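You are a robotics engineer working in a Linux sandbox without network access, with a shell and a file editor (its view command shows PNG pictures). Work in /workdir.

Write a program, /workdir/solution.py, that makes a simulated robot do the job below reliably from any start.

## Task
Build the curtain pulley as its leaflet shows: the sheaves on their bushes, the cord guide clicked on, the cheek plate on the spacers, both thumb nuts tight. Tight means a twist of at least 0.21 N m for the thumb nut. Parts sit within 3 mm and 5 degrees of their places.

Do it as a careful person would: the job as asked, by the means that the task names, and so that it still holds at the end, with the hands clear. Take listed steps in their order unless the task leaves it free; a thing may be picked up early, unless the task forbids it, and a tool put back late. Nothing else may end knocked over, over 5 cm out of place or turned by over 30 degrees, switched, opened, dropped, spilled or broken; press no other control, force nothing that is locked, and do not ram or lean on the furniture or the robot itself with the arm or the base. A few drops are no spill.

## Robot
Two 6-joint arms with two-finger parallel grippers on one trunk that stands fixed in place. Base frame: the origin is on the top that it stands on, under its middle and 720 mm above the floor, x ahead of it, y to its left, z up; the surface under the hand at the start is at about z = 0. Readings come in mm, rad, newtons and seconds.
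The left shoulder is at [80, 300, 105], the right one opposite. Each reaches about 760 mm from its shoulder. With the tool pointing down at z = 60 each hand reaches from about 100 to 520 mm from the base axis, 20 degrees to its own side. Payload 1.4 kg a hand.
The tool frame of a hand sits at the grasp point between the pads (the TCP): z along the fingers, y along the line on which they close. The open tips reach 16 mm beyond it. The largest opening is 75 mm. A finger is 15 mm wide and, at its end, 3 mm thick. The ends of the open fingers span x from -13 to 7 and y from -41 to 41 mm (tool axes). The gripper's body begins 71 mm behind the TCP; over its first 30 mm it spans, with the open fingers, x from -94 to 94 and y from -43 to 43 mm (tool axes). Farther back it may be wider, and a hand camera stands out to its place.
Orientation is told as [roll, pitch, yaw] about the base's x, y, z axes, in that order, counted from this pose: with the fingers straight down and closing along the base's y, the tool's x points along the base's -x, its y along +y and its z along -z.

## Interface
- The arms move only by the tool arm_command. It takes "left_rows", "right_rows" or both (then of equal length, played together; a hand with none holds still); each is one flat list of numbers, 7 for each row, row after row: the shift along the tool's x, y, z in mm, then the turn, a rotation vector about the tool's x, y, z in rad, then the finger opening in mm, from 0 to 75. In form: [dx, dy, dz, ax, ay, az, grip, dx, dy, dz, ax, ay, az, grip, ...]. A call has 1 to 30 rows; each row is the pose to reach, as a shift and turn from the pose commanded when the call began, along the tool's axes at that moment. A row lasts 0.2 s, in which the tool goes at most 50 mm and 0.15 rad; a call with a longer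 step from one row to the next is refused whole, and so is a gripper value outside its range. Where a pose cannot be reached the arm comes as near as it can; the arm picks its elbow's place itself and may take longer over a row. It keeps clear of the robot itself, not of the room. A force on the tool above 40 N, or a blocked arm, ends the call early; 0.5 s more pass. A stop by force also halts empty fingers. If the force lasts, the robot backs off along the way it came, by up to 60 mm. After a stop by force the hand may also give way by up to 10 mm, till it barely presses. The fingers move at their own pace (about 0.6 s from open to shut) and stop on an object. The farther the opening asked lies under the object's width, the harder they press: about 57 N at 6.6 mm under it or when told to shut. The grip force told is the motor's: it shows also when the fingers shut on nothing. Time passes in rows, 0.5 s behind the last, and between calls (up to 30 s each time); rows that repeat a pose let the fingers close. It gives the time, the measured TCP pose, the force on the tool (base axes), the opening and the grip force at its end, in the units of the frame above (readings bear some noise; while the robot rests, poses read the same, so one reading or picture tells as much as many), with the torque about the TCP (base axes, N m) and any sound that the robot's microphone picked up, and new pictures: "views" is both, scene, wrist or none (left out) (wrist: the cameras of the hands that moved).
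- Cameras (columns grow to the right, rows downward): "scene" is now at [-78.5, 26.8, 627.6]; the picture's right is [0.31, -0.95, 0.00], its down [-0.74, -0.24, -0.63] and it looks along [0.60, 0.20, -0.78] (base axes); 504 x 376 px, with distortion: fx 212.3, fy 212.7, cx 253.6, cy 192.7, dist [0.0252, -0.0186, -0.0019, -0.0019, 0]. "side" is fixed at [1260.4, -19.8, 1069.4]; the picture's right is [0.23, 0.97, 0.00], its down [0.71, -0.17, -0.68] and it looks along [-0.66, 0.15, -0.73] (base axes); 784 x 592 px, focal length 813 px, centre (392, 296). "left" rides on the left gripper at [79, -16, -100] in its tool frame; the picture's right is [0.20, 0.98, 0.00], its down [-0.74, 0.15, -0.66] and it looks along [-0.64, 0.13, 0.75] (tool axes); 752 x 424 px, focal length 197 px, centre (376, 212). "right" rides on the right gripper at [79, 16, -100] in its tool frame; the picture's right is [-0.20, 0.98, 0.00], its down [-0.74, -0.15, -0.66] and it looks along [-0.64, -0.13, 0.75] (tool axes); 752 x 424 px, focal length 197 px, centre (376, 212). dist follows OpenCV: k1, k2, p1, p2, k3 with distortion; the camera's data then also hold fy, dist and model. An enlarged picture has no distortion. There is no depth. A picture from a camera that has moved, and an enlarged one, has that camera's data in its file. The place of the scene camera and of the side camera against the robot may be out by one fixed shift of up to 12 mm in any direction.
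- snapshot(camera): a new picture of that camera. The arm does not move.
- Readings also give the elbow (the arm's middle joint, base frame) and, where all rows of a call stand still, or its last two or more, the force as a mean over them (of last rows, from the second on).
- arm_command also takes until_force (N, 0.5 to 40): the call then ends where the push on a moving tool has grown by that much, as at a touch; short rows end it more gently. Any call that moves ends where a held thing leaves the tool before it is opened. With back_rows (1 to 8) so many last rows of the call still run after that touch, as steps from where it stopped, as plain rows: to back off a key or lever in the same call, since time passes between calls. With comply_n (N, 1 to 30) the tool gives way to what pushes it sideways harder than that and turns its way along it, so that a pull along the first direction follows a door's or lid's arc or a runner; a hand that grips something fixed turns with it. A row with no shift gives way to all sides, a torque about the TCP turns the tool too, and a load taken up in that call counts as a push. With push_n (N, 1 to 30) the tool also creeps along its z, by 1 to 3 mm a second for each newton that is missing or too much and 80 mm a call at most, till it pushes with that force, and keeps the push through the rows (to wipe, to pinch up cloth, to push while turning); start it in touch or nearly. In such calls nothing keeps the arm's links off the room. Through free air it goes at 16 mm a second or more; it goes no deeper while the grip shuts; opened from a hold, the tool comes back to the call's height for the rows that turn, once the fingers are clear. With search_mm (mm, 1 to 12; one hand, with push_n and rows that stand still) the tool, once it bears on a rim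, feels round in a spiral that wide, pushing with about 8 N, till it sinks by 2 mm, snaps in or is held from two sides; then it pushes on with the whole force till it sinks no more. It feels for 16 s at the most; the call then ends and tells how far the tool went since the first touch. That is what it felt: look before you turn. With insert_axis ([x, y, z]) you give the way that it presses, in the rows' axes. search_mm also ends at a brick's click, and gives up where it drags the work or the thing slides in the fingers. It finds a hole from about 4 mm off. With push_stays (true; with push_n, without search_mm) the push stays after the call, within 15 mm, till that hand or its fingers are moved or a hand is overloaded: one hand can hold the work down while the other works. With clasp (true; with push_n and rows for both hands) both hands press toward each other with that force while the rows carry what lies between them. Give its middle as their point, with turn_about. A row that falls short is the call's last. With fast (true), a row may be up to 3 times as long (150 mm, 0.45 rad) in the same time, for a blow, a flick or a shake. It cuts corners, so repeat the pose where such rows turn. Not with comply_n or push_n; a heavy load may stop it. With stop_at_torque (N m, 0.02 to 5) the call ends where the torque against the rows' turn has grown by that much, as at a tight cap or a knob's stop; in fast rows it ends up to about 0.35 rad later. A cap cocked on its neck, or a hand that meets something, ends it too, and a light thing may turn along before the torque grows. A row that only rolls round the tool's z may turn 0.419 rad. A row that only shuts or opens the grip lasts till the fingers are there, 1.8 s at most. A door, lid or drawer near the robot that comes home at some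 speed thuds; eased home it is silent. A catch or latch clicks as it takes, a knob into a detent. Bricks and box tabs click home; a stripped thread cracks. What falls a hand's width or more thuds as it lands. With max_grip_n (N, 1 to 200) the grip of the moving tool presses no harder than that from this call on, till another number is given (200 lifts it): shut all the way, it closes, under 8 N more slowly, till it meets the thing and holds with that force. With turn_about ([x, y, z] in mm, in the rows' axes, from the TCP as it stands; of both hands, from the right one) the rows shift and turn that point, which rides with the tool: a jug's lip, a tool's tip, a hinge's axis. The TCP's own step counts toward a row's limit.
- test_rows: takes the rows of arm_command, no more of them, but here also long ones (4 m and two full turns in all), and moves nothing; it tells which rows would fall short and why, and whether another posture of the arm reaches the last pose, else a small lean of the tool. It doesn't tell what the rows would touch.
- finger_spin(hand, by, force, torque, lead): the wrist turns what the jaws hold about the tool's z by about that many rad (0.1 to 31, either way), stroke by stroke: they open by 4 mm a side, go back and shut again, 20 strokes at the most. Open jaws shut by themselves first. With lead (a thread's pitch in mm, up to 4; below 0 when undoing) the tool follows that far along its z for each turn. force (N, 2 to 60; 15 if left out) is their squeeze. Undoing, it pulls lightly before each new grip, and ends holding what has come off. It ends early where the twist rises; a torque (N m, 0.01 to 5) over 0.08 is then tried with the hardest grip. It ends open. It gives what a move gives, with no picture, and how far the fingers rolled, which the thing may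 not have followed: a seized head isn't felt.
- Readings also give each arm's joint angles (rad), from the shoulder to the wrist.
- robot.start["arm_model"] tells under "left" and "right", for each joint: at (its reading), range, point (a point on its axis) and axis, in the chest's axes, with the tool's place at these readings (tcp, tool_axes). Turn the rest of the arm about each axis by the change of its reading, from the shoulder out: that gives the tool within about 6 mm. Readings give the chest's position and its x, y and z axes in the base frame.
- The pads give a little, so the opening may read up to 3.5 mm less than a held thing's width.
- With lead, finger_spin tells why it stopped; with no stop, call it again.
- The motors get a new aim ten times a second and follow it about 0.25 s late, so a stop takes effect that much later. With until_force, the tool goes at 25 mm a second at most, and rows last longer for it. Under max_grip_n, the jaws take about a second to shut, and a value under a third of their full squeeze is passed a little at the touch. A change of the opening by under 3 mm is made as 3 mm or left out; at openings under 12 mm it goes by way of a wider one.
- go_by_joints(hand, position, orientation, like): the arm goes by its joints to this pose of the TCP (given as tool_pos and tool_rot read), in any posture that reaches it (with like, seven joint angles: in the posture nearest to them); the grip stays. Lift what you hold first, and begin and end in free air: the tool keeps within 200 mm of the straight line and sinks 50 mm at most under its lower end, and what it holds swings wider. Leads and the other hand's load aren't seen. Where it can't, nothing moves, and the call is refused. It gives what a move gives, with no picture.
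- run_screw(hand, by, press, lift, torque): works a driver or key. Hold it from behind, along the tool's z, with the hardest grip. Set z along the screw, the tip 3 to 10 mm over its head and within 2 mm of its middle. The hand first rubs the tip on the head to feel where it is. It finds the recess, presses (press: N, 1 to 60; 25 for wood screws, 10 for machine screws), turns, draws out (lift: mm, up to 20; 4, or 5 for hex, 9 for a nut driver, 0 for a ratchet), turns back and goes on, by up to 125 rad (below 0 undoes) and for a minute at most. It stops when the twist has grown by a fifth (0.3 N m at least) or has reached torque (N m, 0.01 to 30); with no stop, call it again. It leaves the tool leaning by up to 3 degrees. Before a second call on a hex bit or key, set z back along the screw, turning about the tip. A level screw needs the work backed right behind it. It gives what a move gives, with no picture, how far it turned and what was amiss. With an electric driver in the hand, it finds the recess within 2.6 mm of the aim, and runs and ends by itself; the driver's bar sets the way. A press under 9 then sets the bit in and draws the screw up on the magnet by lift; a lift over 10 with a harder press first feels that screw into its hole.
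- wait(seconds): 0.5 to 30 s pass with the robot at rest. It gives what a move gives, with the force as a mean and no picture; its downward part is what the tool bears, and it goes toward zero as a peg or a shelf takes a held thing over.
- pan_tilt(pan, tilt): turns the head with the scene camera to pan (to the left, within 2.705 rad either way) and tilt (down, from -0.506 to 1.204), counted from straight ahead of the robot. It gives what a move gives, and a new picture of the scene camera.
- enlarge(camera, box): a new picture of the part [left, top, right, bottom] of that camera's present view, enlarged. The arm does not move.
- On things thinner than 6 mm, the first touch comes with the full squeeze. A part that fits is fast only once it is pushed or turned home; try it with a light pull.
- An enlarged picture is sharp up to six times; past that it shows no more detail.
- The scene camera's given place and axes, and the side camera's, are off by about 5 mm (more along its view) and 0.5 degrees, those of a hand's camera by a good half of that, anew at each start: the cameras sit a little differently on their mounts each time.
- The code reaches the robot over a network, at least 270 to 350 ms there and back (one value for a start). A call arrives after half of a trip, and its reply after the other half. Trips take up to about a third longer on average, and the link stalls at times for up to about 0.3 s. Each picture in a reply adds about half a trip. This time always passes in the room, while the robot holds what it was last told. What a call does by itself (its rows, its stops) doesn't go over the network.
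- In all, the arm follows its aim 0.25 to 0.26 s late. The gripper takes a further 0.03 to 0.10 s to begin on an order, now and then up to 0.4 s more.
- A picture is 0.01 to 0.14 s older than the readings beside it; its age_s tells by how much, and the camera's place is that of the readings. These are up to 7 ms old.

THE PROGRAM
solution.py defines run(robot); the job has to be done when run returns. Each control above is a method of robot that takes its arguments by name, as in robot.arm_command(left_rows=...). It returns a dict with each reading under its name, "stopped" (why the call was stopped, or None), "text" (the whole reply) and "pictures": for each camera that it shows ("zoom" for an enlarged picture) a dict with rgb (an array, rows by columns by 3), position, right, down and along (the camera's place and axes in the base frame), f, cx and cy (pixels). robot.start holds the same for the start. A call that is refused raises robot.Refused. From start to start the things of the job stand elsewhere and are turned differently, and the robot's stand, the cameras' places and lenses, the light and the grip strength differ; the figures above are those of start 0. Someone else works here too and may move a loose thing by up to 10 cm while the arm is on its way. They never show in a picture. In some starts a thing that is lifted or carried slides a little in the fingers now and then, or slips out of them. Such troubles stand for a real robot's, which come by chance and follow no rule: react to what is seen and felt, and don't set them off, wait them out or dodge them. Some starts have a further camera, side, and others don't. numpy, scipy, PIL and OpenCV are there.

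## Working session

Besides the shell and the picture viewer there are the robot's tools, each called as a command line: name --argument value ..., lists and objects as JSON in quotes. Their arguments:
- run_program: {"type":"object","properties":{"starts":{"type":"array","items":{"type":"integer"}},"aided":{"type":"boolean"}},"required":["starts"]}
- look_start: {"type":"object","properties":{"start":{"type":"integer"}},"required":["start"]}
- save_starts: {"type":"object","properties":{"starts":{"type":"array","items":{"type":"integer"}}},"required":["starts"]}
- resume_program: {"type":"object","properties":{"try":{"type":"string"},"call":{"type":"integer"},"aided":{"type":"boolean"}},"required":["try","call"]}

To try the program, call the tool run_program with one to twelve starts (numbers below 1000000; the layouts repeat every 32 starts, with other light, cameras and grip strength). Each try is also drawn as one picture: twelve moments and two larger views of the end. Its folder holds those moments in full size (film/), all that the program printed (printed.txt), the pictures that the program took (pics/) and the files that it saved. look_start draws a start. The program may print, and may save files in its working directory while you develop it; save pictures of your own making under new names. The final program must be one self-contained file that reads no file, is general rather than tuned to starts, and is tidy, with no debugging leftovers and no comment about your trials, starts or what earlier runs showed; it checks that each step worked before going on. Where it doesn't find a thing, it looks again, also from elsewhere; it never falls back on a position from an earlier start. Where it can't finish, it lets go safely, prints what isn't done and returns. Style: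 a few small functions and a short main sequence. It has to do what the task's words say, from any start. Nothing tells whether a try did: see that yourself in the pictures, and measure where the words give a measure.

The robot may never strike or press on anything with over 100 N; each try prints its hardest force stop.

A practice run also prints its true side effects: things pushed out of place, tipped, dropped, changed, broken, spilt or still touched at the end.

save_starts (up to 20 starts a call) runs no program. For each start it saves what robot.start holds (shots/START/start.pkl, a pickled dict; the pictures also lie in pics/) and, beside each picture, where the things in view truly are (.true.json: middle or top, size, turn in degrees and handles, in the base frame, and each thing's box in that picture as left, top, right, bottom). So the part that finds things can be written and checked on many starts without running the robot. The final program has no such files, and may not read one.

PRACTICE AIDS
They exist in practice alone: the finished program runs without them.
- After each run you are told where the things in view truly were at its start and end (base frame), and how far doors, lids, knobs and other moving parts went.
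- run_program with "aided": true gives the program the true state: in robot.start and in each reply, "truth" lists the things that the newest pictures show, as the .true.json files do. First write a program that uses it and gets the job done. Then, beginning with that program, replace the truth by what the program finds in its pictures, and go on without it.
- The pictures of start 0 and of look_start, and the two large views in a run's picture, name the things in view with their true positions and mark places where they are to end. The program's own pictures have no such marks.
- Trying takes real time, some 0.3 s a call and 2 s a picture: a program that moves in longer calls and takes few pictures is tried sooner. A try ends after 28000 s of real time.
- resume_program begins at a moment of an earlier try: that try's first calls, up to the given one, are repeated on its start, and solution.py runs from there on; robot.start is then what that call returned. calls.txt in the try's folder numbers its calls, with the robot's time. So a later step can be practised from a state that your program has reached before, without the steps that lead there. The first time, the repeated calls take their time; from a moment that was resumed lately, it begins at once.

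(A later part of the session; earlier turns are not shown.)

```bash
cd /workdir; dev/ts.sh runs/051_* | sed 's/{[lr][a-z]* hand out of reach[^}]*}//g; s/stopped in row [0-9]* ([a-z]* hand): //g; s/the commanded pose is now the[a-z ]*//g' | cut -c1-900
```

```text
051_start32: <survey> l1 60 41 33 24 W -0 S-0.7 |100bus l1t10 60 42 35 24 W -0 S-0.5 |129red l7           !!Trouble: the red sheave is not in the hand. <survey> l10t20 53 34 24 24 21 21 16 W 16 13 11 9 5 2 0 S0.1 |231whi l4t10 56 30 24 16 W 16 17 13 10 7 3 1 0 S0.4 |287spa l2 68 60 52 42 W 0 S0.5 |320spa l2t10 67 61 52 41 W 0 S0.6 |351gui l2 <set_down> l1 ?cor164:0.36 l1 58 24 17 6 W -0 -1 -1 0 0 0 ?fra188:0.51 -1 ?fra192:0.51 -1 ?fra196:0.35 -1 ?fra200:0.38 -1 ?fra204:0.36 -0 <put_aside> <set_down> l1 <set_down> l1 ?fra212:0.51 52 24 18 6 W 1 1 0 0 -0 -0 {heard: snap} ?fra234:0.53 -1 S-0.5 |505pla l10t42 37 29 29 26 16 W 0 S0.1 |541nut l3 ?thu254:0.21 MISS['thumb nut'] !!Trouble: the thumb nut is not where it was. <survey> l3 37 30 24 24 12 W 8 S8.6 S8.7 S7.8 S7.3 S6.3 S5.7 S5.6 S4.4 S4.3 S3.3 S3.0 S1.9 S1.6 S0.9(T0.55) |745nut r4t10 41 29 23 21 8 W 8 S7.6 S8.3 S7.5 S7.1 S6.7 S5.7 S5.3 
051_start42: <survey> l1t10 62 42 36 22 W -0 S-0.4 |99bus r1t10 61 41 36 34 24 W 2 -1 S-0.7 |140red r5t20 54 36 24 23 17 W 17 16 13 11 7 4 1 S0.7 |194whi r4t10 55 32 24 16 W 17 13 12 6 0 S0.4 |237spa l1 69 59 52 40 W 0 S0.9 |269spa l2t10 66 59 54 52 44 W 2 1 S0.3 |306gui l4t20 <set_down> r1t10 61 24 17 6 W 0 0 -0 -0 -0 -0 ?fra181:0.58 -0 ?fra185:0.59 -0 ?fra189:0.56 -0 ?fra193:0.42 -0 ?fra197:0.41 0 <put_aside> <set_down> r1 <set_down> l1 62 23 17 6 W 1 1 1 -0 {heard: snap} -1 S-1.2 |469pla l1 41 36 29 19 W 1 1 S-0.5 |506nut l3 38 32 23 11 W 8 S8.5 S8.7 S7.6 S6.8 S5.8 S5.8 S4.7 S4.2 S3.4 S2.8 S2.7 S1.5 S0.7 S0.5(T0.52) |667nut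 r4t10 35 29 21 25 21 10 W 8 S9.1 S8.4 S7.7 S7.3 S6.4 S5.7 S5.0 S4.4 S3.8 S3.2 S2.7 S2.2 S1.7 S1.1(T0.50) !!The pulley is built. END853
051_start43: <survey> r1t10 58 42 33 36 24 W 1 S-0.6 |102bus r1t10 57 41 36 26 W 0 S-0.7 |133red r4t10 52 31 22 24 16 W 16 14 12 10 7 4 2 2 1 S0.7 |194whi l4 57 30 25 21 21 21 26 25 16 W 17 13 11 7 3 1 0 S0.1 |266spa l2 68 60 52 40 W 0 S0.4 |297spa l2t10 64 62 54 54 41 W 32 1 S0.2 |339gui r5t20 <set_down> r1t10 61 25 16 5 W 1 1 1 1 0 {heard: snap} -0 S-0.0 |410pla l1 39 36 31 18 W -0 S-0.8 |445nut l3 36 30 23 13 W 8 S8.0 S8.8 S7.0 S6.8 S5.9 S5.2 S5.2 S4.4 S3.4 S2.8 S2.2 S1.7 S1.7 S0.4(T0.46) |629nut r4t10 37 29 23 23 21 21 12 W 8 S9.2 S9.1 S8.0 S7.5 S6.8 S6.1 S5.6 S4.9 S3.8 S3.5 S2.7 S2.0 S1.4 S0.9(T0.54) !!The pulley is built. END812
051_start44: <survey> l1 l1 58 42 36 35 22 W -0 S-0.3 |101bus l8t10 58 41 34 36 27 W 2 1 -0 S-0.2 |144red l8 56 32 23 24 16 W 15 13 11 7 3 1 S0.7 |202whi l4t10 52 30 25 16 W 16 12 10 7 5 3 2 0 S0.3 |258spa l2t10 68 60 52 43 W 32 2 0 S0.5 |298spa l2 69 60 54 44 W 30 0 S0.6 |336gui l2 <set_down> l1 59 23 17 19 14 9 W 2 -0 -0 -0 -0 0 0 -0 0 ?fra203:0.40 0 ?fra207:0.37 -0 <put_aside> <set_down> l1 <set_down> l1 54 25 16 6 W 2 1 1 1 1 0 {heard: snap} -0 S-0.2 |511pla l7t35 40 36 29 18 W 4 0 S0.1 |547nut l4t10 37 29 24 14 W 8 S8.6 S8.6 S7.8 S7.3 S6.4 S5.6 S5.5 S4.9 S4.3 S3.5 S2.7 S2.2 S1.3(T0.27) S0.7(T0.64) |717nut l3 34 32 23 22 14 W 8 S11.4 <come_over> S8.4 ?thu309:0.46 8 W 8 S8.9 S8.7 S7.9 S7.3 S6.7 S5.8 S5.1 S4.9 S3.9 S3.3 S3.2 S2.2 S1.9 S1.2(T0.43) !!The pulley is built. END914
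051_start46: <survey> r1 56 42 35 34 23 W -0 S-0.4 |97bus r1 57 43 35 28 W 1 -1 S-0.5 |137red r4t10 60 29 24 17 W 17 16 13 11 8 6 3 2 1 S1.0 |195whi l0 <set_down> r4 54 33 23 16 W 17 14 13 10 7 3 1 -0 S0.3 |272spa l3t20 69 60 53 45 W 2 -0 S0.9 |310spa r3t20 71 60 53 41 W 31 0 S0.3 |351gui r3t10 <set_down> r1 57 25 16 17 9 W 0 0 -0 -0 -0 -1 ?fra194:0.57 -0 ?fra198:0.57 -0 ?fra202:0.66 -1 ?fra206:0.34 -0 ?fra210:0.29 1 <put_aside> <set_down> r1 <set_down> r1 STOP(hand): the held thing left the tool; the comm) !!Trouble: the right arm was stopped: the held thing left the tool; the commande <survey> r5t10 <set_down> r1 ?cor221:0.63 48 24 16 5 W 1 1 1 0 0 -0 -0 {heard: snap} ?fra245:0.54 -1 S-0.6 |576pla l5t28 STOP(nd): the held thing left the tool; the comman) STOP(nd): the held thing left the tool; the comman) !!Trouble: the left arm was stopped: the held thing left the tool; the commanded 
051_start49: <survey> l1 57 41 36 25 W 1 S-0.6 |93bus l1t10 60 42 36 31 31 31 22 W 0 S-0.6 |134red l4 57 31 24 24 17 W 17 15 12 10 7 6 2 0 S0.0 |190whi l4 54 32 24 24 17 W 17 16 12 9 7 4 2 2 1 0 S0.3 |248spa l1 66 59 53 43 W 0 S0.4 |284spa l1 65 61 52 44 W 31 0 S0.1 |321gui l1 <set_down> l1 57 24 17 17 9 W 1 1 1 0 0 {heard: snap} -0 S-0.4 |395pla l3t20 44 36 28 18 W 1 -0 S-0.0 |432nut l3 40 29 24 24 12 W 8 S8.6 S8.7 S7.8 S7.2 S6.6 S5.9 S5.4 S4.6 S4.3 S3.4 S2.9 S2.2 S1.8 S0.6(T0.52) |599nut l4t10 37 30 23 14 W 8 S8.7 S8.9 S7.4 S6.8 S6.4 S5.8 S5.1 S4.4 S4.1 S3.6 S2.6 S1.9 S1.5 S1.1(T0.51) !!The pulley is built. END773
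051_start50: <survey> r1 58 42 35 25 W -0 S-0.5 |96bus r1 59 43 35 35 27 W -0 S-0.7 |134red r4 53 31 24 20 20 16 W 18 13 12 9 6 3 2 0 S0.6 |190whi l5t20 56 30 25 20 20 20 25 25 20 16 W 16 14 11 8 7 4 3 3 3 ?fra149:0.63 3 ?fra153:0.57 3 ?fra157:0.52 2 ?fra161:0.48 0 S0.1 |280spa l2t10 ?fra170:0.56 69 60 54 53 43 W 1 S0.6 |316spa r4t20 65 59 52 52 41 W 0 S0.3 |356gui r1 <set_down> r1 59 24 16 9 W 1 1 1 0 0 {heard: snap} -0 S-0.5 |420pla l3t20 43 36 29 30 26 14 W 0 S-0.0 |467nut r4t10 32 30 23 20 11 W 8 S8.3 S8.7 S8.0 S7.3 S6.4 S6.2 S5.0 S4.7 S4.0 S3.5 S3.0 S2.1 S1.2 S0.8(T0.40) |639nut r7t28 40 29 23 21 21 12 W 8 S9.1 S8.4 S7.9 S7.4 S6.6 S5.8 S5.4 S5.0 S4.0 S3.5 S2.9 S2.1 S1.6 S1.0(T0.47) !!The pulley is built. END813
051_start51: <survey> l1t10 63 42 36 24 W -1 S-0.8 |97bus r1 59 42 34 27 W 2 -0 S-0.6 |134red r4t10 55 31 23 23 17 W 17 14 12 7 2 1 S0.9 |189whi l5t10 54 29 24 25 21 21 15 W 15 13 11 8 5 3 2 1 S1.1 |257spa r2t10 71 61 53 42 W 44 28 0 S0.7 |302spa l3t20 60 57 51 37 W 37 26 13 1 ?fra170:0.58 S-0.5 |353gui r1 <set_down> r0 59 23 17 3 W 2 1 ?fra190:0.50 0 ?fra194:0.51 -0 ?fra198:0.49 -0 {heard: snap} ?fra202:0.35 -1 S-0.6 |425pla l1t10 44 37 29 16 W 0 S-0.0 |464nut l4t10 37 30 22 10 W 8 S8.7 S8.6 S8.0 S6.6 S5.8 S5.8 S5.1 S4.4 S3.6 S2.9 S2.6 S1.7 S1.3 S0.4(T0.42) |627nut r4t10 40 30 23 24 21 12 W 9 S9.2 S8.8 S7.9 S7.3 S6.0 S6.2 S5.1 S5.1 S4.0 S3.7 S3.3 S2.6 S1.3 S1.0(T0.56) !!The pulley is built. END804
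051_start52: <survey> r1t10 58 40 36 34 31 31 31 31 36 35 36 25 W -0 S-0.1 |135bus r1 57 44 36 22 W -0 S-0.4 |170red l4t10 57 30 24 16 W 17 13 11 9 5 1 1 S0.9 |230whi l5t20 54 32 23 17 W 16 13 11 8 7 4 2 1 0 S1.8 |289spa l2t10 70 60 53 42 W -0 S0.2 |321spa l3t20 65 62 50 52 36 W 36 8 1 0 S-0.6 |374gui r1 <set_down> r1 56 23 18 16 8 W 1 1 1 1 {heard: snap} -0 S1.3 |449pla l1t10 37 28 28 19 W 0 S-0.8 |487nut l4t10 38 28 25 11 W 8 S9.0 S8.5 S7.4 S6.8 S6.4 S5.8 S5.5 S4.9 S4.0 S3.4 S2.9 S1.7 S1.7 S0.7(T0.57) |655nut r3 38 30 23 12 W 8 S10.0 S8.2 S7.8 S6.7 S6.5 S6.0 S5.0 S4.5 S4.0 S3.5 S2.6 S2.1 S1.4 S1.1(T0.46) !!The pulley is built. END833
051_start53: <survey> l1 STOP(nd): the held thing left the tool; the comman) !!Trouble: the left arm was stopped: the held thing left the tool; the commanded p <survey> l2 55 42 35 23 W -0 S-1.2 |139bus r1 <set_down> r10t42 <set_down> r1 58 44 36 22 W -0 S-0.6 |214red l5t10 55 30 24 21 21 21 23 25 18 18 W 17 14 12 9 6 3 2 1 0 S0.7 |297whi l5t10 52 32 24 24 21 21 17 W 19 14 10 6 2 1 0 S0.8 |355spa l2 65 60 54 42 W 0 S1.2 |389spa l1 66 61 53 43 W 2 1 1 1 1 1 1 1 ?fra201:0.58 1 ?fra205:0.43 1 S1.0 |453gui r3 <set_down> l1 STOP(nd): the held thing left the tool; the comman) !!Trouble: the left arm was stopped: the held thing left the tool; the commanded p <survey> l3t10 <set_down> l1 ?cor216:0.28 MISS['cord guide'] !!Trouble: the cord guide is not where it was. <survey> l3 56 23 17 8 W 0 0 -0 0 -0 -0 -0 0 ?fra245:0.38 2 ?fra249:0.50 2 ?fra253:0.50 2 <put_aside> <set_down> l1 <set_down> l1 56
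051_start55: <survey> r1 56 42 36 24 W 0 S-0.4 |100bus r1 58 42 36 23 W 0 S-0.5 |130red r4 55 32 25 23 17 W 17 14 12 9 6 2 1 0 S0.5 |188whi r4 55 32 24 16 W 16 14 11 7 4 1 0 S1.0 |234spa r2 68 61 52 43 W -0 S0.6 |270spa r2t10 69 61 52 43 W 31 1 S0.3 |309gui r1 <set_down> r1 60 24 17 6 W 0 0 0 ?fra176:0.66 -0 ?fra180:0.55 -0 ?fra184:0.54 -0 ?fra188:0.41 -0 ?fra192:0.32 -0 ?fra196:0.28 -0 ?fra200:0.43 1 ?fra204:0.48 1 <put_aside> <set_down> r1 <set_down> r1 ?fra212:0.38 60 ?fra216:0.39 24 ?fra220:0.38 16 ?fra224:0.43 17 15 15 15 15 17 16 18 15 15 15 15 14 ?fra252:0.60 18 16 7 W 2 1 1 0 {heard: snap} -0 S-0.3 |504pla l5t28 43 34 27 26 15 W 13 0 S-0.1 |551nut l4t10 35 32 22 21 21 8 W 8 S8.7 S8.5 S7.7 S7.4 S6.6 S5.9 S5.3 S4.3 S3.9 S3.8 S2.9 S1.3 S1.0 S0.3(T0.42) |735nut r3 36 29 23 15 W 8 S9.0 S7.8 S7.3 S6.8 S6.1 S5.8 S4.8 S4.3 S3.6 S3.0 S2.4 S1.7 S1.4 S0.6(T0.42) !!The pulley is built. END90
051_start56: <survey> l1t10 59 42 34 35 26 W 2 0 S-0.6 |100bus r1 57 44 35 31 21 W -0 S-0.6 |137red r5t10 55 31 24 21 21 21 24 23 18 W 17 15 13 10 8 5 2 2 1 S0.8 |209whi r4t10 57 31 22 24 20 21 20 24 25 20 16 W 16 14 11 9 6 3 2 1 S0.9 |287spa l2t10 67 60 53 52 44 W 2 1 S0.9 |330spa r3t20 65 61 53 42 W 31 0 S0.3 |369gui r3t20 <set_down> r1 61 25 17 6 W 2 1 1 0 0 {heard: snap} -1 S-0.4 |435pla l2t10 42 37 28 30 17 W 0 S0.2 |475nut l4 37 30 23 22 9 W 8 S8.6 S8.9 S7.3 S6.9 S6.0 S5.3 S4.9 S4.4 S3.7 S2.9 S2.4 S1.8 S1.3(T0.24) S0.5(T0.56) |649nut r4 36 30 23 11 W 8 S8.8 S8.8 S7.8 S7.2 S6.3 S5.7 S5.0 S4.4 S3.9 S3.3 S2.9 S2.3 S1.8 S1.0(T0.50) !!The pulley is built. END825
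```

```bash
cd /workdir && ls && ls src dev && wc -l src/*.py && cat src/a_base.py src/b_kin.py
```

```text
dev
pics
runs
shots
solution.py
src
src_031
src_033
src_034
src_040
src_051
src_old
start0
dev:
ba.py
build.py
cal1.pkl
cal1.py
cal2.py
cal3.pkl
cal3.py
col.py
ed.py
env.py
ff.pkl
ff2.pkl
fing2.py
fing3.py
geo2.py
geo3.py
geo4.py
geo5.py
geo6.py
geo_frame.py
layouts.png
layouts.py
load.py
mk.sh
mos.py
s.png
s2.png
sheet.py
t63.py
t_body.py
t_bush.py
t_col.py
t_dist.py
t_fall.py
t_find.py
t_fing.py
t_guide.py
t_guide2.py
t_guide3.py
t_guide4.py
t_k.py
t_kin.py
t_l9.py
t_l9b.py
t_l9c.py
t_l9d.py
t_leaf.py
t_leaf2.py
t_leaf3.py
t_leaf4.py
t_ly.py
t_ly2.py
t_mos.py
t_one.py
t_plan.py
t_probe.py
t_probe2.py
t_probe3.py
t_probe4.py
t_probe5.py
t_probe6.py
t_probe7.py
t_push.py
t_push2.py
t_reach.py
t_rise.py
t_surv.py
t_tmp.py
tp.sh
tr.sh
ts.sh

src:
a_base.py
b_kin.py
c_vision.py
d_things.py
e_find.py
f_arm.py
g_plan.py
h_work.py
i_hands.py
w_main.py
x_collect.py
x_collect2.py
x_collect3.py
x_devarm.py
x_far.py
x_jit.py
x_log.py
x_main1.py
x_main2.py
x_probe.py
x_stiff.py
x_survey.py
x_t1.py
x_t2.py
x_t3.py
x_t4.py
    65 src/a_base.py
    36 src/b_kin.py
   228 src/c_vision.py
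    93 src/d_things.py
   162 src/e_find.py
   138 src/f_arm.py
   218 src/g_plan.py
   202 src/h_work.py
   353 src/i_hands.py
    67 src/w_main.py
    28 src/x_collect.py
    36 src/x_collect2.py
    21 src/x_collect3.py
    44 src/x_devarm.py
    10 src/x_far.py
    22 src/x_jit.py
   132 src/x_log.py
    21 src/x_main1.py
    32 src/x_main2.py
    19 src/x_probe.py
    21 src/x_stiff.py
    21 src/x_survey.py
    38 src/x_t1.py
    26 src/x_t2.py
    28 src/x_t3.py
    23 src/x_t4.py
  2084 total
import collections
import contextlib
import copy
import functools
import itertools

import cv2
import numpy as np
from scipy.optimize import least_squares
from scipy.spatial import ConvexHull
from scipy.spatial.transform import Rotation

EX, EY, EZ = np.eye(3)
DOWN = np.diag([-1.0, 1.0, -1.0])
RANDOM = np.random.default_rng(0)


def turn(vector):
    return cv2.Rodrigues(np.asarray(vector, float))[0]


def turn_of(matrix):
    return Rotation.from_matrix(matrix[:3, :3]).as_rotvec()


def pose(place=(0, 0, 0), axes=np.eye(3)):
    T = np.eye(4)
    T[:3, :3], T[:3, 3] = axes, place
    return T


def inv(T):
    return pose(-T[:3, :3].T @ T[:3, 3], T[:3, :3].T)


def apply(T, points):
    return np.asarray(points, float) @ T[:3, :3].T + T[:3, 3]


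def shifted(T, shift):
    return pose(T[:3, 3] + shift, T[:3, :3])


def norm(v):
    return np.linalg.norm(v, axis=-1)


def unit(v):
    return v / np.maximum(norm(v), 1e-9)[..., None]


def blend(A, B, s):
    return pose(A[:3, 3] + s * (B[:3, 3] - A[:3, 3]), A[:3, :3] @ turn(s * turn_of(inv(A) @ B)))


def yawed(angle, place=(0, 0, 0)):
    return pose(place, turn(EZ * angle))


def heading(T):
    return np.arctan2(T[1, 0], T[0, 0])


def levelled(T, z=0):
    return yawed(heading(T), (*T[:2, 3], z))


SHOULDER, UPPER, FORE, FORE_BEND, WRIST, HAND, CRANK = (20.0, 105.0), 264.0, 252.2, 0.240, 73.9, 166.4, 44.2
LIMITS = np.array([[-2.5, 2.5], [-1.53, 2.05], [0.3, 3.05], [-1.53, 1.53], [-1.53, 1.53], [-2.05, 2.05]])
AXES, STIFFNESS = (EZ, EY, EY, EY, EX, EZ), np.array([80, 80, 80, 20, 20, 20]) * 1000.0


def links(side, q):
    """Poses of the six links and, last, of the tool, for joint angles in this program's own convention."""
    steps = [((60, 300 * side, 0), EZ * q[0]), ((SHOULDER[0], 0, SHOULDER[1]), EY * q[1]),
             ((0, 0, UPPER), EY * (q[2] - FORE_BEND)), ((0, 0, FORE), EY * (q[3] + FORE_BEND)),
             ((0, 0, WRIST), EX * q[4]), ((0, 0, 0), EZ * q[5]), ((CRANK, 0, HAND), (0, 0, 0))]
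    chain = [np.eye(4)]
    for place, vector in steps:
        chain.append(chain[-1] @ pose(place, turn(vector)))
    return chain[1:]


def joints(side, T):
    """Joint angles that put the tool at T; beyond the arm's length, those of the stretched arm."""
    w = apply(T, (-CRANK, 0, -HAND)) - (60, 300 * side, 0)
    yaw = np.arctan2(w[1], w[0])
    R = turn(-EZ * yaw) @ T[:3, :3]
    pitch, lean = np.arctan2(R[0, 2], R[2, 2]) % (2 * np.pi), -np.arcsin(np.clip(R[1, 2], -1, 1))
    roll = np.arctan2(R[1, 0], R[1, 1])
    x, z = np.hypot(w[0], w[1]) - SHOULDER[0] - WRIST * np.sin(pitch), w[2] - SHOULDER[1] - WRIST * np.cos(pitch)
    cosine = (x * x + z * z - UPPER ** 2 - FORE ** 2) / (2 * UPPER * FORE)
    bend = np.arccos(np.clip(cosine, -1, 1))
    shoulder = np.arctan2(x, z) - np.arctan2(FORE * np.sin(bend), UPPER + FORE * np.cos(bend))
    return np.array([yaw, shoulder, bend + FORE_BEND, pitch - shoulder - bend - FORE_BEND, lean, roll])


def give(side, q, force):
    """How far the soft joints have to be told beyond q for the tool to push with a force."""
    *chain, tool = links(side, q)
    return np.array([L[:3, :3] @ axis @ np.cross(tool[:3, 3] - L[:3, 3], force) for L, axis in zip(chain, AXES)]) / STIFFNESS
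```

```bash
cd /workdir && cat src/f_arm.py src/g_plan.py
```

```text
OPEN = 75.0
DOUBT = 20.0  # mm of extra room that an arm keeps until its errors are known
FINGER = np.array([(-62, -61, 28), (-12.9, -26.5, 7.8), (15.2, -7.7, 3.1)])  # z, back edge's x and thickness
FOOT = Shape(rods=[(0, 0, 45, 0, 120)])
ARM_BALLS = ([(1, 0, 0, z, 48) for z in np.linspace(40, UPPER, 6)]
             + [(2, -58 * s, 0, FORE - 238 * s, 46) for s in np.linspace(0, 1, 7)]
             + [(3, 0, 0, 70, 40), (3, -45, 0, 70, 40), (5, 0, 0, 35, 37), (5, 0, 0, 62, 37)]
             + [(6, x, y, -84, 20) for x in (-78, -55, -32, -10) for y in (-28, 0, 28)]
             + [(6, -89, y, -72, 6) for y in (-39, 0, 39)])


@functools.lru_cache(None)
def hand_shape(gap):
    """The gripper at an opening, in the tool's frame."""
    lines, hulls = [], [corners((-94, -45, -130), (6, 45, -62))]
    for flip in ((1, 1, 1), (1, -1, 1)):
        slices = [corners((back, 0, z), (5.6, thickness, z)) for z, back, thickness in FINGER]
        edges = [(5.2, 3.2, 14.4), (5.7, 7.75, -12.9), (5.9, 22.9, -49)], [(5.2, 0.2, 15.3), (-7.7, 0, 14), (-46, 0, -41)]
        lines += [(edge + EY * gap / 2) * flip for edge in edges]
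        hulls += [(a + b + EY * gap / 2) * flip for a, b in zip(slices, slices[1:])]
    return Shape(lines=lines, hulls=hulls, step=0.5)


@functools.lru_cache(None)
def body_balls(side, gap):
    """Balls that fill an arm, each as its link, its place on that link and its radius."""
    balls = ARM_BALLS + [(6, 79 - 16 * k, (3 * k - 16) * side, -100 - 5 * k, 10 if k else 15) for k in range(5)]
    for z in (13.7, 10, 5, -1, -8, -16, -26, -38, -52):
        back, r = np.interp(z, FINGER[:, 0], FINGER[:, 1]), np.interp(z, FINGER[:, 0], FINGER[:, 2]) / 2
        balls += [(6, x, s * (gap / 2 + r), z, r) for s in (-1, 1) for x in np.linspace(back + r, 5.6 - r, 4)]
    return np.array(balls)


@functools.lru_cache(None)
def link_shape(side, link):
    """A rough hull round one link of an arm."""
    balls = body_balls(side, OPEN) * (1, 1, 1, 1, 0.7)
    return Shape(hulls=[[p for _, *middle, r in balls[balls[:, 0] == link] for p in corners(middle - r, middle + r)]])


class Arm:
    """An arm with its hand camera. Poses are true ones: errors holds how they differ from the readings."""

    def __init__(self, robot, name):
        self.robot, self.name, self.side = robot, name, 1 if name == "left" else -1
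        self.reply, self.lens = robot.start, View(robot.start["pictures"][name])
        self.told_mount = self.mount = inv(self.reading()) @ self.lens.told
        self.errors, self.doubt, self.troubles = np.zeros(18), DOUBT, []
        self.aim, self.gap, self.load, self.heard = self.reading(), OPEN, None, ""

    def value(self, name):
        return np.array(self.reply[f"{self.name}_{name}"])

    def reading(self):
        return pose(self.value("tool_pos"), Rotation.from_euler("xyz", self.value("tool_rot")).as_matrix() @ DOWN)

    def angles(self):
        return joints(self.side, self.reading())

    def offsets(self, errors):
        """The errors as joint offsets, a move of the arm's foot and a move of the tool."""
        foot = pose((60, 300 * self.side, 0))
        return (errors[:6], foot @ pose(errors[6:9], turn(errors[9:12])) @ inv(foot),
                pose(errors[12:15], turn(errors[15:])))

    def chain(self, q, errors=None):
        bias, foot, tip = self.offsets(self.errors if errors is None else errors)
        chain = foot @ np.array(links(self.side, q + bias))
        chain[-1] = chain[-1] @ tip
        return chain

    def tool(self):
        return self.chain(self.angles())[-1]

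    def solve(self, T):
        bias, foot, tip = self.offsets(self.errors)
        return joints(self.side, inv(foot) @ T @ inv(tip)) - bias

    def follow(self, path, pace=1.0, touching=False, **options):
        """Go through a list of joint angles, by straight lines of the tool. Returns why the arm stopped, if it did.

        The way is counted from where the tool is, or with touching, from where it was last told to be, so that the
        soft arm pushes by as much as the goal lies beyond what it touches.
        """
        poses = [self.aim if touching else self.reading()]
        for q in path:
            A, B = poses[-1], links(self.side, q)[-1]
            count = int(max(norm(B[:3, 3] - A[:3, 3]) / 45, norm(turn_of(inv(A) @ B)) / 0.135) / pace) + 1
            poses += [blend(A, B, (k + 1) / count) for k in range(count)]
        for first in range(1, len(poses), 30):
            steps = [inv(poses[first - 1]) @ T for T in poses[first:first + 30]]
            rows = [float(x) for D in steps for x in (*D[:3, 3], *turn_of(D), self.gap)]
            self.reply = self.robot.arm_command(**{f"{self.name}_rows": rows}, **options)
            self.heard += self.reply["text"]
            if self.reply["stopped"]:
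                self.aim = self.reading()
                return self.reply["stopped"]
        self.aim = poses[-1]
        return None

    def push(self, *poses, force=0, pace=0.1, **options):
        """Go through poses in touch with something, and bear down with a force besides: one for all, or one for each."""
        path = zip(map(self.solve, poses), np.broadcast_to(force, len(poses)))
        return self.follow([q + give(self.side, q, -EZ * newtons) for q, newtons in path], pace, True, **options)

    def move(self, T, within=None, **options):
        """Move straight to a pose; with within, go on correcting until the tool is that near, or far out, nearly so."""
        coarse = max(1, (norm(T[:2, 3] - (60, 300 * self.side)) - 480) / 60)
        for _ in range(4):
            stopped = self.follow([self.solve(T)], **options)
            if stopped or within is None or norm(self.tool()[:3, 3] - T[:3, 3]) < within * coarse:
                break
        return stopped

    def grip(self, gap):
        self.gap = float(min(gap, OPEN))
        self.follow([joints(self.side, self.aim)] * 2, touching=True)
        return self.value("finger_gap")

    def hand(self):
        """The gripper's shape and pose as it hides things."""
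        return hand_shape(round(float(self.value("finger_gap")), 1)), self.tool()

    def body(self):
        """The shapes and poses of the whole arm as it hides things."""
        chain = self.chain(self.angles())
        return [(FOOT, chain[0])] + [(link_shape(self.side, link), chain[link]) for link in (1, 2, 3, 5, 6)]

    def look(self, place, radius):
        """An enlarged view from the hand's camera of a ball around a place."""
        self.lens.camera = self.tool() @ self.mount
        reach = radius * self.lens.f / norm(place - self.lens.camera[:3, 3])
        half = self.lens.size / 2 * np.clip(reach * 2 / self.lens.size[1], 1 / 6, 1)
        middle = np.clip(self.lens.project(place), half, self.lens.size - half)
        box = [int(a) for a in (*(middle - half), *(middle + half))]
        return View(self.robot.enlarge(camera=self.name, box=box)["pictures"]["zoom"], self.lens.camera)


TILTS = (0, 10, -10, 20, -20, 28, -28, 35, -35, 42, -42, 48, -48, 53, 56)
LEANS = (0, 14, -14, 26, -26, 37, -37)
HOVER = 35.0
# The arm's own foot, the other arm and the mast, as posts: x, y toward the arm's side, height, and the distance to keep.
POSTS = ((60, 300, 105, 56), (60, -300, 350, 50), (0, 0, 250, 45))
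# hold: the part's pose in the hand; start and end: the tool's poses.
Carry = collections.namedtuple("Carry", "cost thing arm hold start end")
NO_CARRY = Carry(np.inf, None, None, None, None, None)


def cheapest(options):
    return min(options, key=lambda option: option[0])


def backed(T, height):
    """The tool's pose drawn up by a height, and back as well where it is tilted."""
    return shifted(T, height * (EZ - T[:3, 2] * (1, 1, 0)))


def alike(kind):
    """The turns about its z that make no difference to holding or fitting a part."""
    return [yawed(a) for a in np.arange(0, 2 * np.pi - 0.01, np.pi if is_bar(kind) else np.pi / 12)]


def in_range(q, margin=0.03):
    return np.all((q > LIMITS[:, 0] + margin) & (q < LIMITS[:, 1] - margin))


def clearance(arm, q, obstacles, gap, load=None):
    """How far the arm at q, and the load (a kind of part and its pose in the hand), stay from the top and the obstacles."""
    balls, chain = body_balls(arm.side, round(gap)), arm.chain(q)
    frames = chain[balls[:, 0].astype(int)]
    points, radii = np.einsum("nij,nj->ni", frames[:, :3, :3], balls[:, 1:4]) + frames[:, :3, 3], balls[:, 4]
    apart = np.array([norm(points - np.clip(points, (x, y * arm.side, 0), (x, y * arm.side, top))) - radii - keep
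                      for x, y, top, keep in POSTS])
    apart = min(apart[0, balls[:, 0] > 2].min(), apart[1:].min())
    room = min(40, (points[:, 2] - radii + 10 * (radii < 4)).min(), max(apart / 4, apart - 30))
    if load:
        carried = apply(chain[-1] @ load[1], load[0].shape.points[::len(load[0].shape.points) // 40])
        points, radii = np.vstack([points, carried]), np.r_[radii, np.zeros(len(carried))]
        room = min(room, carried[:, 2].min())
    for shape, T in obstacles:
        local = apply(inv(T), points)
        if (norm(local) - radii).min() < shape.radius + room + arm.doubt:
            room = min(room, (shape.distance(local) - radii).min() - arm.doubt)
    return room


def route(arm, goal, obstacles):
    """Joint angles that lead round the obstacles to a goal, with more room the farther the hand is from both ends."""
    start = arm.angles()
    ends = [(q, clearance(arm, q, obstacles, arm.gap, arm.load) - 1) for q in (start, goal)]

    def between(a, b, step):
        return np.linspace(a, b, int(np.abs(b - a).max() / step) + 2)[1:]

    def free(a, b):
        return all(in_range(q, -0.03) and clearance(arm, q, obstacles, arm.gap, arm.load)
                   >= min(25, *(room + 50 * np.abs(q - end).max() for end, room in ends))
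                   for q in RANDOM.permutation(between(a, b, 0.035)))

    def raised(q, by):
        return q - np.array([0, 0.4, 0.7, -0.3, 0, 0]) * by

    trees = [[[q]] + [[q, raised(q, by)] for by in (0.15, 0.3, 0.6) if free(q, raised(q, by))] for q in (start, goal)]
    pairs = sorted(itertools.product(*trees), key=lambda pair: len(pair[0]) + len(pair[1]))
    for attempt in range(1500):
        for out, back in pairs:
            if free(out[-1], back[-1]):
                path = out + back[::-1]
                return [q for a, b in zip(path, path[1:]) for q in between(a, b, 0.09)]
        aim = np.clip(start + (goal - start) * RANDOM.random() + RANDOM.normal(0, 0.5, 6), *LIMITS.T)
        grown, other = trees[attempt % 2], trees[1 - attempt % 2]
        near = min(grown, key=lambda branch: norm(branch[-1] - aim))
        new, pairs = near + [near[-1] + (aim - near[-1]) * min(1, 0.6 / norm(aim - near[-1]))], []
        if free(near[-1], new[-1]):
            grown.append(new)
            pairs = [(new, min(other, key=lambda branch: norm(branch[-1] - new[-1])))[::-1 if attempt % 2 else 1]]
    raise Failure("no free way for the arm")


def tool_axes(tilt, lean=0):
    """The tool closing along y, tilted about that line with its fingers toward x, and leaning out of it (degrees)."""
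    return turn(-EY * np.radians(tilt)) @ turn(EX * np.radians(lean)) @ DOWN


def holds(thing, rough):
    """The ways to hold a thing, cheapest first: a cost and its pose in the hand. Rough ones are askew or off centre."""
    kind, rest = thing.kind, thing.rest
    upright, spare = thing.upright, max(kind.size[0] / 2 - 30, 0)
    tips = max(rest.tips, 0.5 - thing.stance[2, 3])
    leans = LEANS if rough and upright else (0,)
    offsets = np.linspace(-spare, spare, 5) if rough and spare else (0,)
    options = []
    for tilt, lean, offset, half_turn in itertools.product(TILTS, leans, offsets, (0,) if upright else (0, np.pi)):
        axes = turn(EZ * half_turn) @ tool_axes(tilt, lean)
        lowest = (np.array([(5.2, 0, 15.4), (-7.7, 0, 14.2)]) @ axes[2]).min() - abs(axes[2, 1]) * rest.width / 2
        stretch = max(abs(tilt) - 42, 0) * 0.4 - max(abs(lean) - 26, 0) / 2
        place = apply(rest.T, (offset, 0, kind.size[2] / 2)) - axes @ (-2, 0, 7 + stretch)
        place[2] = tips + max(stretch, 0) - lowest
        if abs(axes[2, 1]) < 0.45:
            options.append(((tilt / 14) ** 2 + abs(lean) / 4 + abs(offset) / 12, inv(pose(place, axes)) @ rest.T))
    return sorted(options, key=lambda option: option[0])


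def best_pose(arm, poses, obstacles, gap, above, load=None):
    """The cheapest of the tool poses that the arm can come down to from above(pose): its cost and the pose."""
    options = []
    for T in poses:
        q = arm.solve(T)
        if in_range(q) and in_range(high := arm.solve(above(T))):
            slack = min(np.min([q, high] - LIMITS[:, 0]), np.min(LIMITS[:, 1] - [q, high]))
            unlucky = sum(np.exp(-norm((q - other) / (0.3, 0.3, 0.3, 0.5, 0.5, 1.2)) ** 2) for other in arm.troubles)
            options.append((20 * max(0.2 - slack, 0) + abs(q[5]) * 0.5 + 8 * unlucky, T, q, high))
    best = (np.inf, None)
    for cost, T, q, high in sorted(options, key=lambda option: option[0]):
        if cost < best[0]:
            room = min(clearance(arm, q, obstacles, gap), clearance(arm, high, obstacles, gap, load))
            if room > 0.5:
                best = cheapest([best, (cost + max(30 / (room + 1) - 30 / 11, 0), T)])
    return best


def plan_carry(bench, thing, goals, above, rough=False, limit=np.inf):
    """The cheapest way under a limit to carry a thing to one of some poses."""
    obstacles, width, best = bench.obstacles(thing), thing.rest.width, NO_CARRY._replace(cost=limit)
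    alikes = [thing.stance @ S @ thing.rest.T for S in (alike(thing.kind) if thing.upright else [np.eye(4)])]
    for (cost, hold), arm in itertools.product(holds(thing, rough), bench.arms):
        if cost < best.cost:
            fetch, start = best_pose(arm, alikes @ inv(hold), obstacles, min(width + 18, OPEN), lambda T: backed(T, HOVER))
            if cost + fetch < best.cost:
                bring, end = best_pose(arm, goals @ inv(hold), obstacles, width + 8, above, (thing.kind, hold))
                best = cheapest([best, Carry(cost + fetch + bring, thing, arm, hold, start, end)])
    return best if best.arm else NO_CARRY


def plan_seating(bench, thing, seat):
    """The cheapest way to carry a thing straight to its seat."""
    goals = [bench.frame @ pose(seat.place) @ S for S in alike(seat.kind)]
    return plan_carry(bench, thing, goals, lambda T: shifted(T, EZ * (max(seat.entry + 14, 64) - seat.place[2])), limit=40)


def foot_near(place):
    return np.array([60, np.copysign(300, place[1]), 0])


def free_spots(bench, thing, toward):
    """Places on the top with room for a thing and a hand, in easy reach of the arms nearest to it and to a goal."""
    grid = np.array([(x, y, 0) for x in range(140, 560, 20) for y in range(-460, 461, 20)], float)
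    room = np.min([shape.distance(apply(inv(T), grid + EZ * z)) for z in (3, 7, 19)
                   for shape, T in bench.obstacles(thing)], 0) - thing.kind.size[0] / 2
    cost = np.maximum(70 - room, 0) / 10 + 100 * (room < 18) + norm(grid - thing.T[:3, 3]) / 400
    for place in (thing.T[:3, 3], toward):
        cost += np.maximum(np.abs(norm(grid - foot_near(place)) - 330) - 60, 0) / 15
    spots = []
    for place in grid[np.argsort(cost)]:
        if len(spots) < 8 and all(norm(place - spot) > 65 for spot in spots):
            spots.append(place)
    return spots


def landings(kind, rest, spot, rolled):
    """The poses in which a part may be let go at a spot, to end in a rest. A part that is rolled over may be left leaning.

    A round part is laid on its side only with its top toward an arm, from where it can be stood up.
    """
    leans = [(EX * 0.52 if is_bar(kind) else EY * 0.35) * k for k in ((0, 1, -1) if rolled else (0,))]
    turns = (0,) if rest is kind.rests[0] else (0, np.pi)
    leaning = [pose(axes=turn(lean)) @ rest.T @ yawed(a) for lean in leans for a in turns]
    grounded = [shifted(T, -EZ * apply(T, kind.shape.points)[:, 2].min()) for T in leaning]
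    poses = [yawed(a, spot) @ T for T in grounded for a in np.arange(0, 2 * np.pi, np.pi / 12)]
    return [T for T in poses if is_bar(kind) or abs(rest.T[2, 2]) > 0.99 or T[:3, 2] @ unit(foot_near(spot) - spot) > -0.1]


def plan_staging(bench, thing, seat):
    """The cheapest way to set a thing down where it lies better for its seat: both carries' cost, the first, and its rest."""
    kind, best = thing.kind, (np.inf, NO_CARRY, None)
    for rest in kind.rests[int(thing.rest.T[2, 2] < -0.5):2]:
        for spot in free_spots(bench, thing, apply(bench.frame, seat.place)):
            goals = landings(kind, rest, spot, rest is not thing.rest)
            first = plan_carry(bench, thing, goals, lambda T: backed(T, HOVER), True, min(best[0], 65))
            if first.arm:
                moved = Thing(kind, rest, first.end @ first.hold)
                then = copy.copy(bench)
                then.loose = [moved if other is thing else other for other in bench.loose]
                best = cheapest([best, (first.cost + min(plan_seating(then, moved, seat).cost, 50), first, rest)])
        if best[1].arm or thing.upright:
            break
    return best


def crowding(bench, thing, by):
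    """The bench with the leaflet as if it stood farther from a thing: it is light, and yields to a hand that brushes it."""
    eased, leaflet = copy.copy(bench), bench.fixtures[LEAFLET]
    aside = shifted(leaflet, by * unit((apply(leaflet, EY * 150) - thing.middle) * (1, 1, 0)))
    eased.fixtures = {**bench.fixtures, LEAFLET: aside, BEHIND: aside}
    return eased


def plan_fetch(bench, things, seat):
    """The next carry toward a seat for one of some things, and the rest that it leaves it in; None if it goes all the way."""
    options = []
    for by in (0, 12, 24, 36):
        eased = crowding(bench, things[0], by)
        carry, rest = cheapest(plan_seating(eased, thing, seat) for thing in things), None
        if carry.cost > 9:
            cost, first, landing = cheapest(plan_staging(eased, thing, seat) for thing in things)
            carry, rest = (first, landing) if cost + 2 < carry.cost or by else (carry, None)
        options.append((carry.cost + by / 3, carry, rest))
        if carry.cost < 38:
            break
    cost, carry, rest = cheapest(options)
    if carry.arm is None:
        bench.misses += [thing.middle for thing in things]
        raise Failure(f"no hand can bring the {seat.kind.name} to its seat")
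    return carry, rest
```

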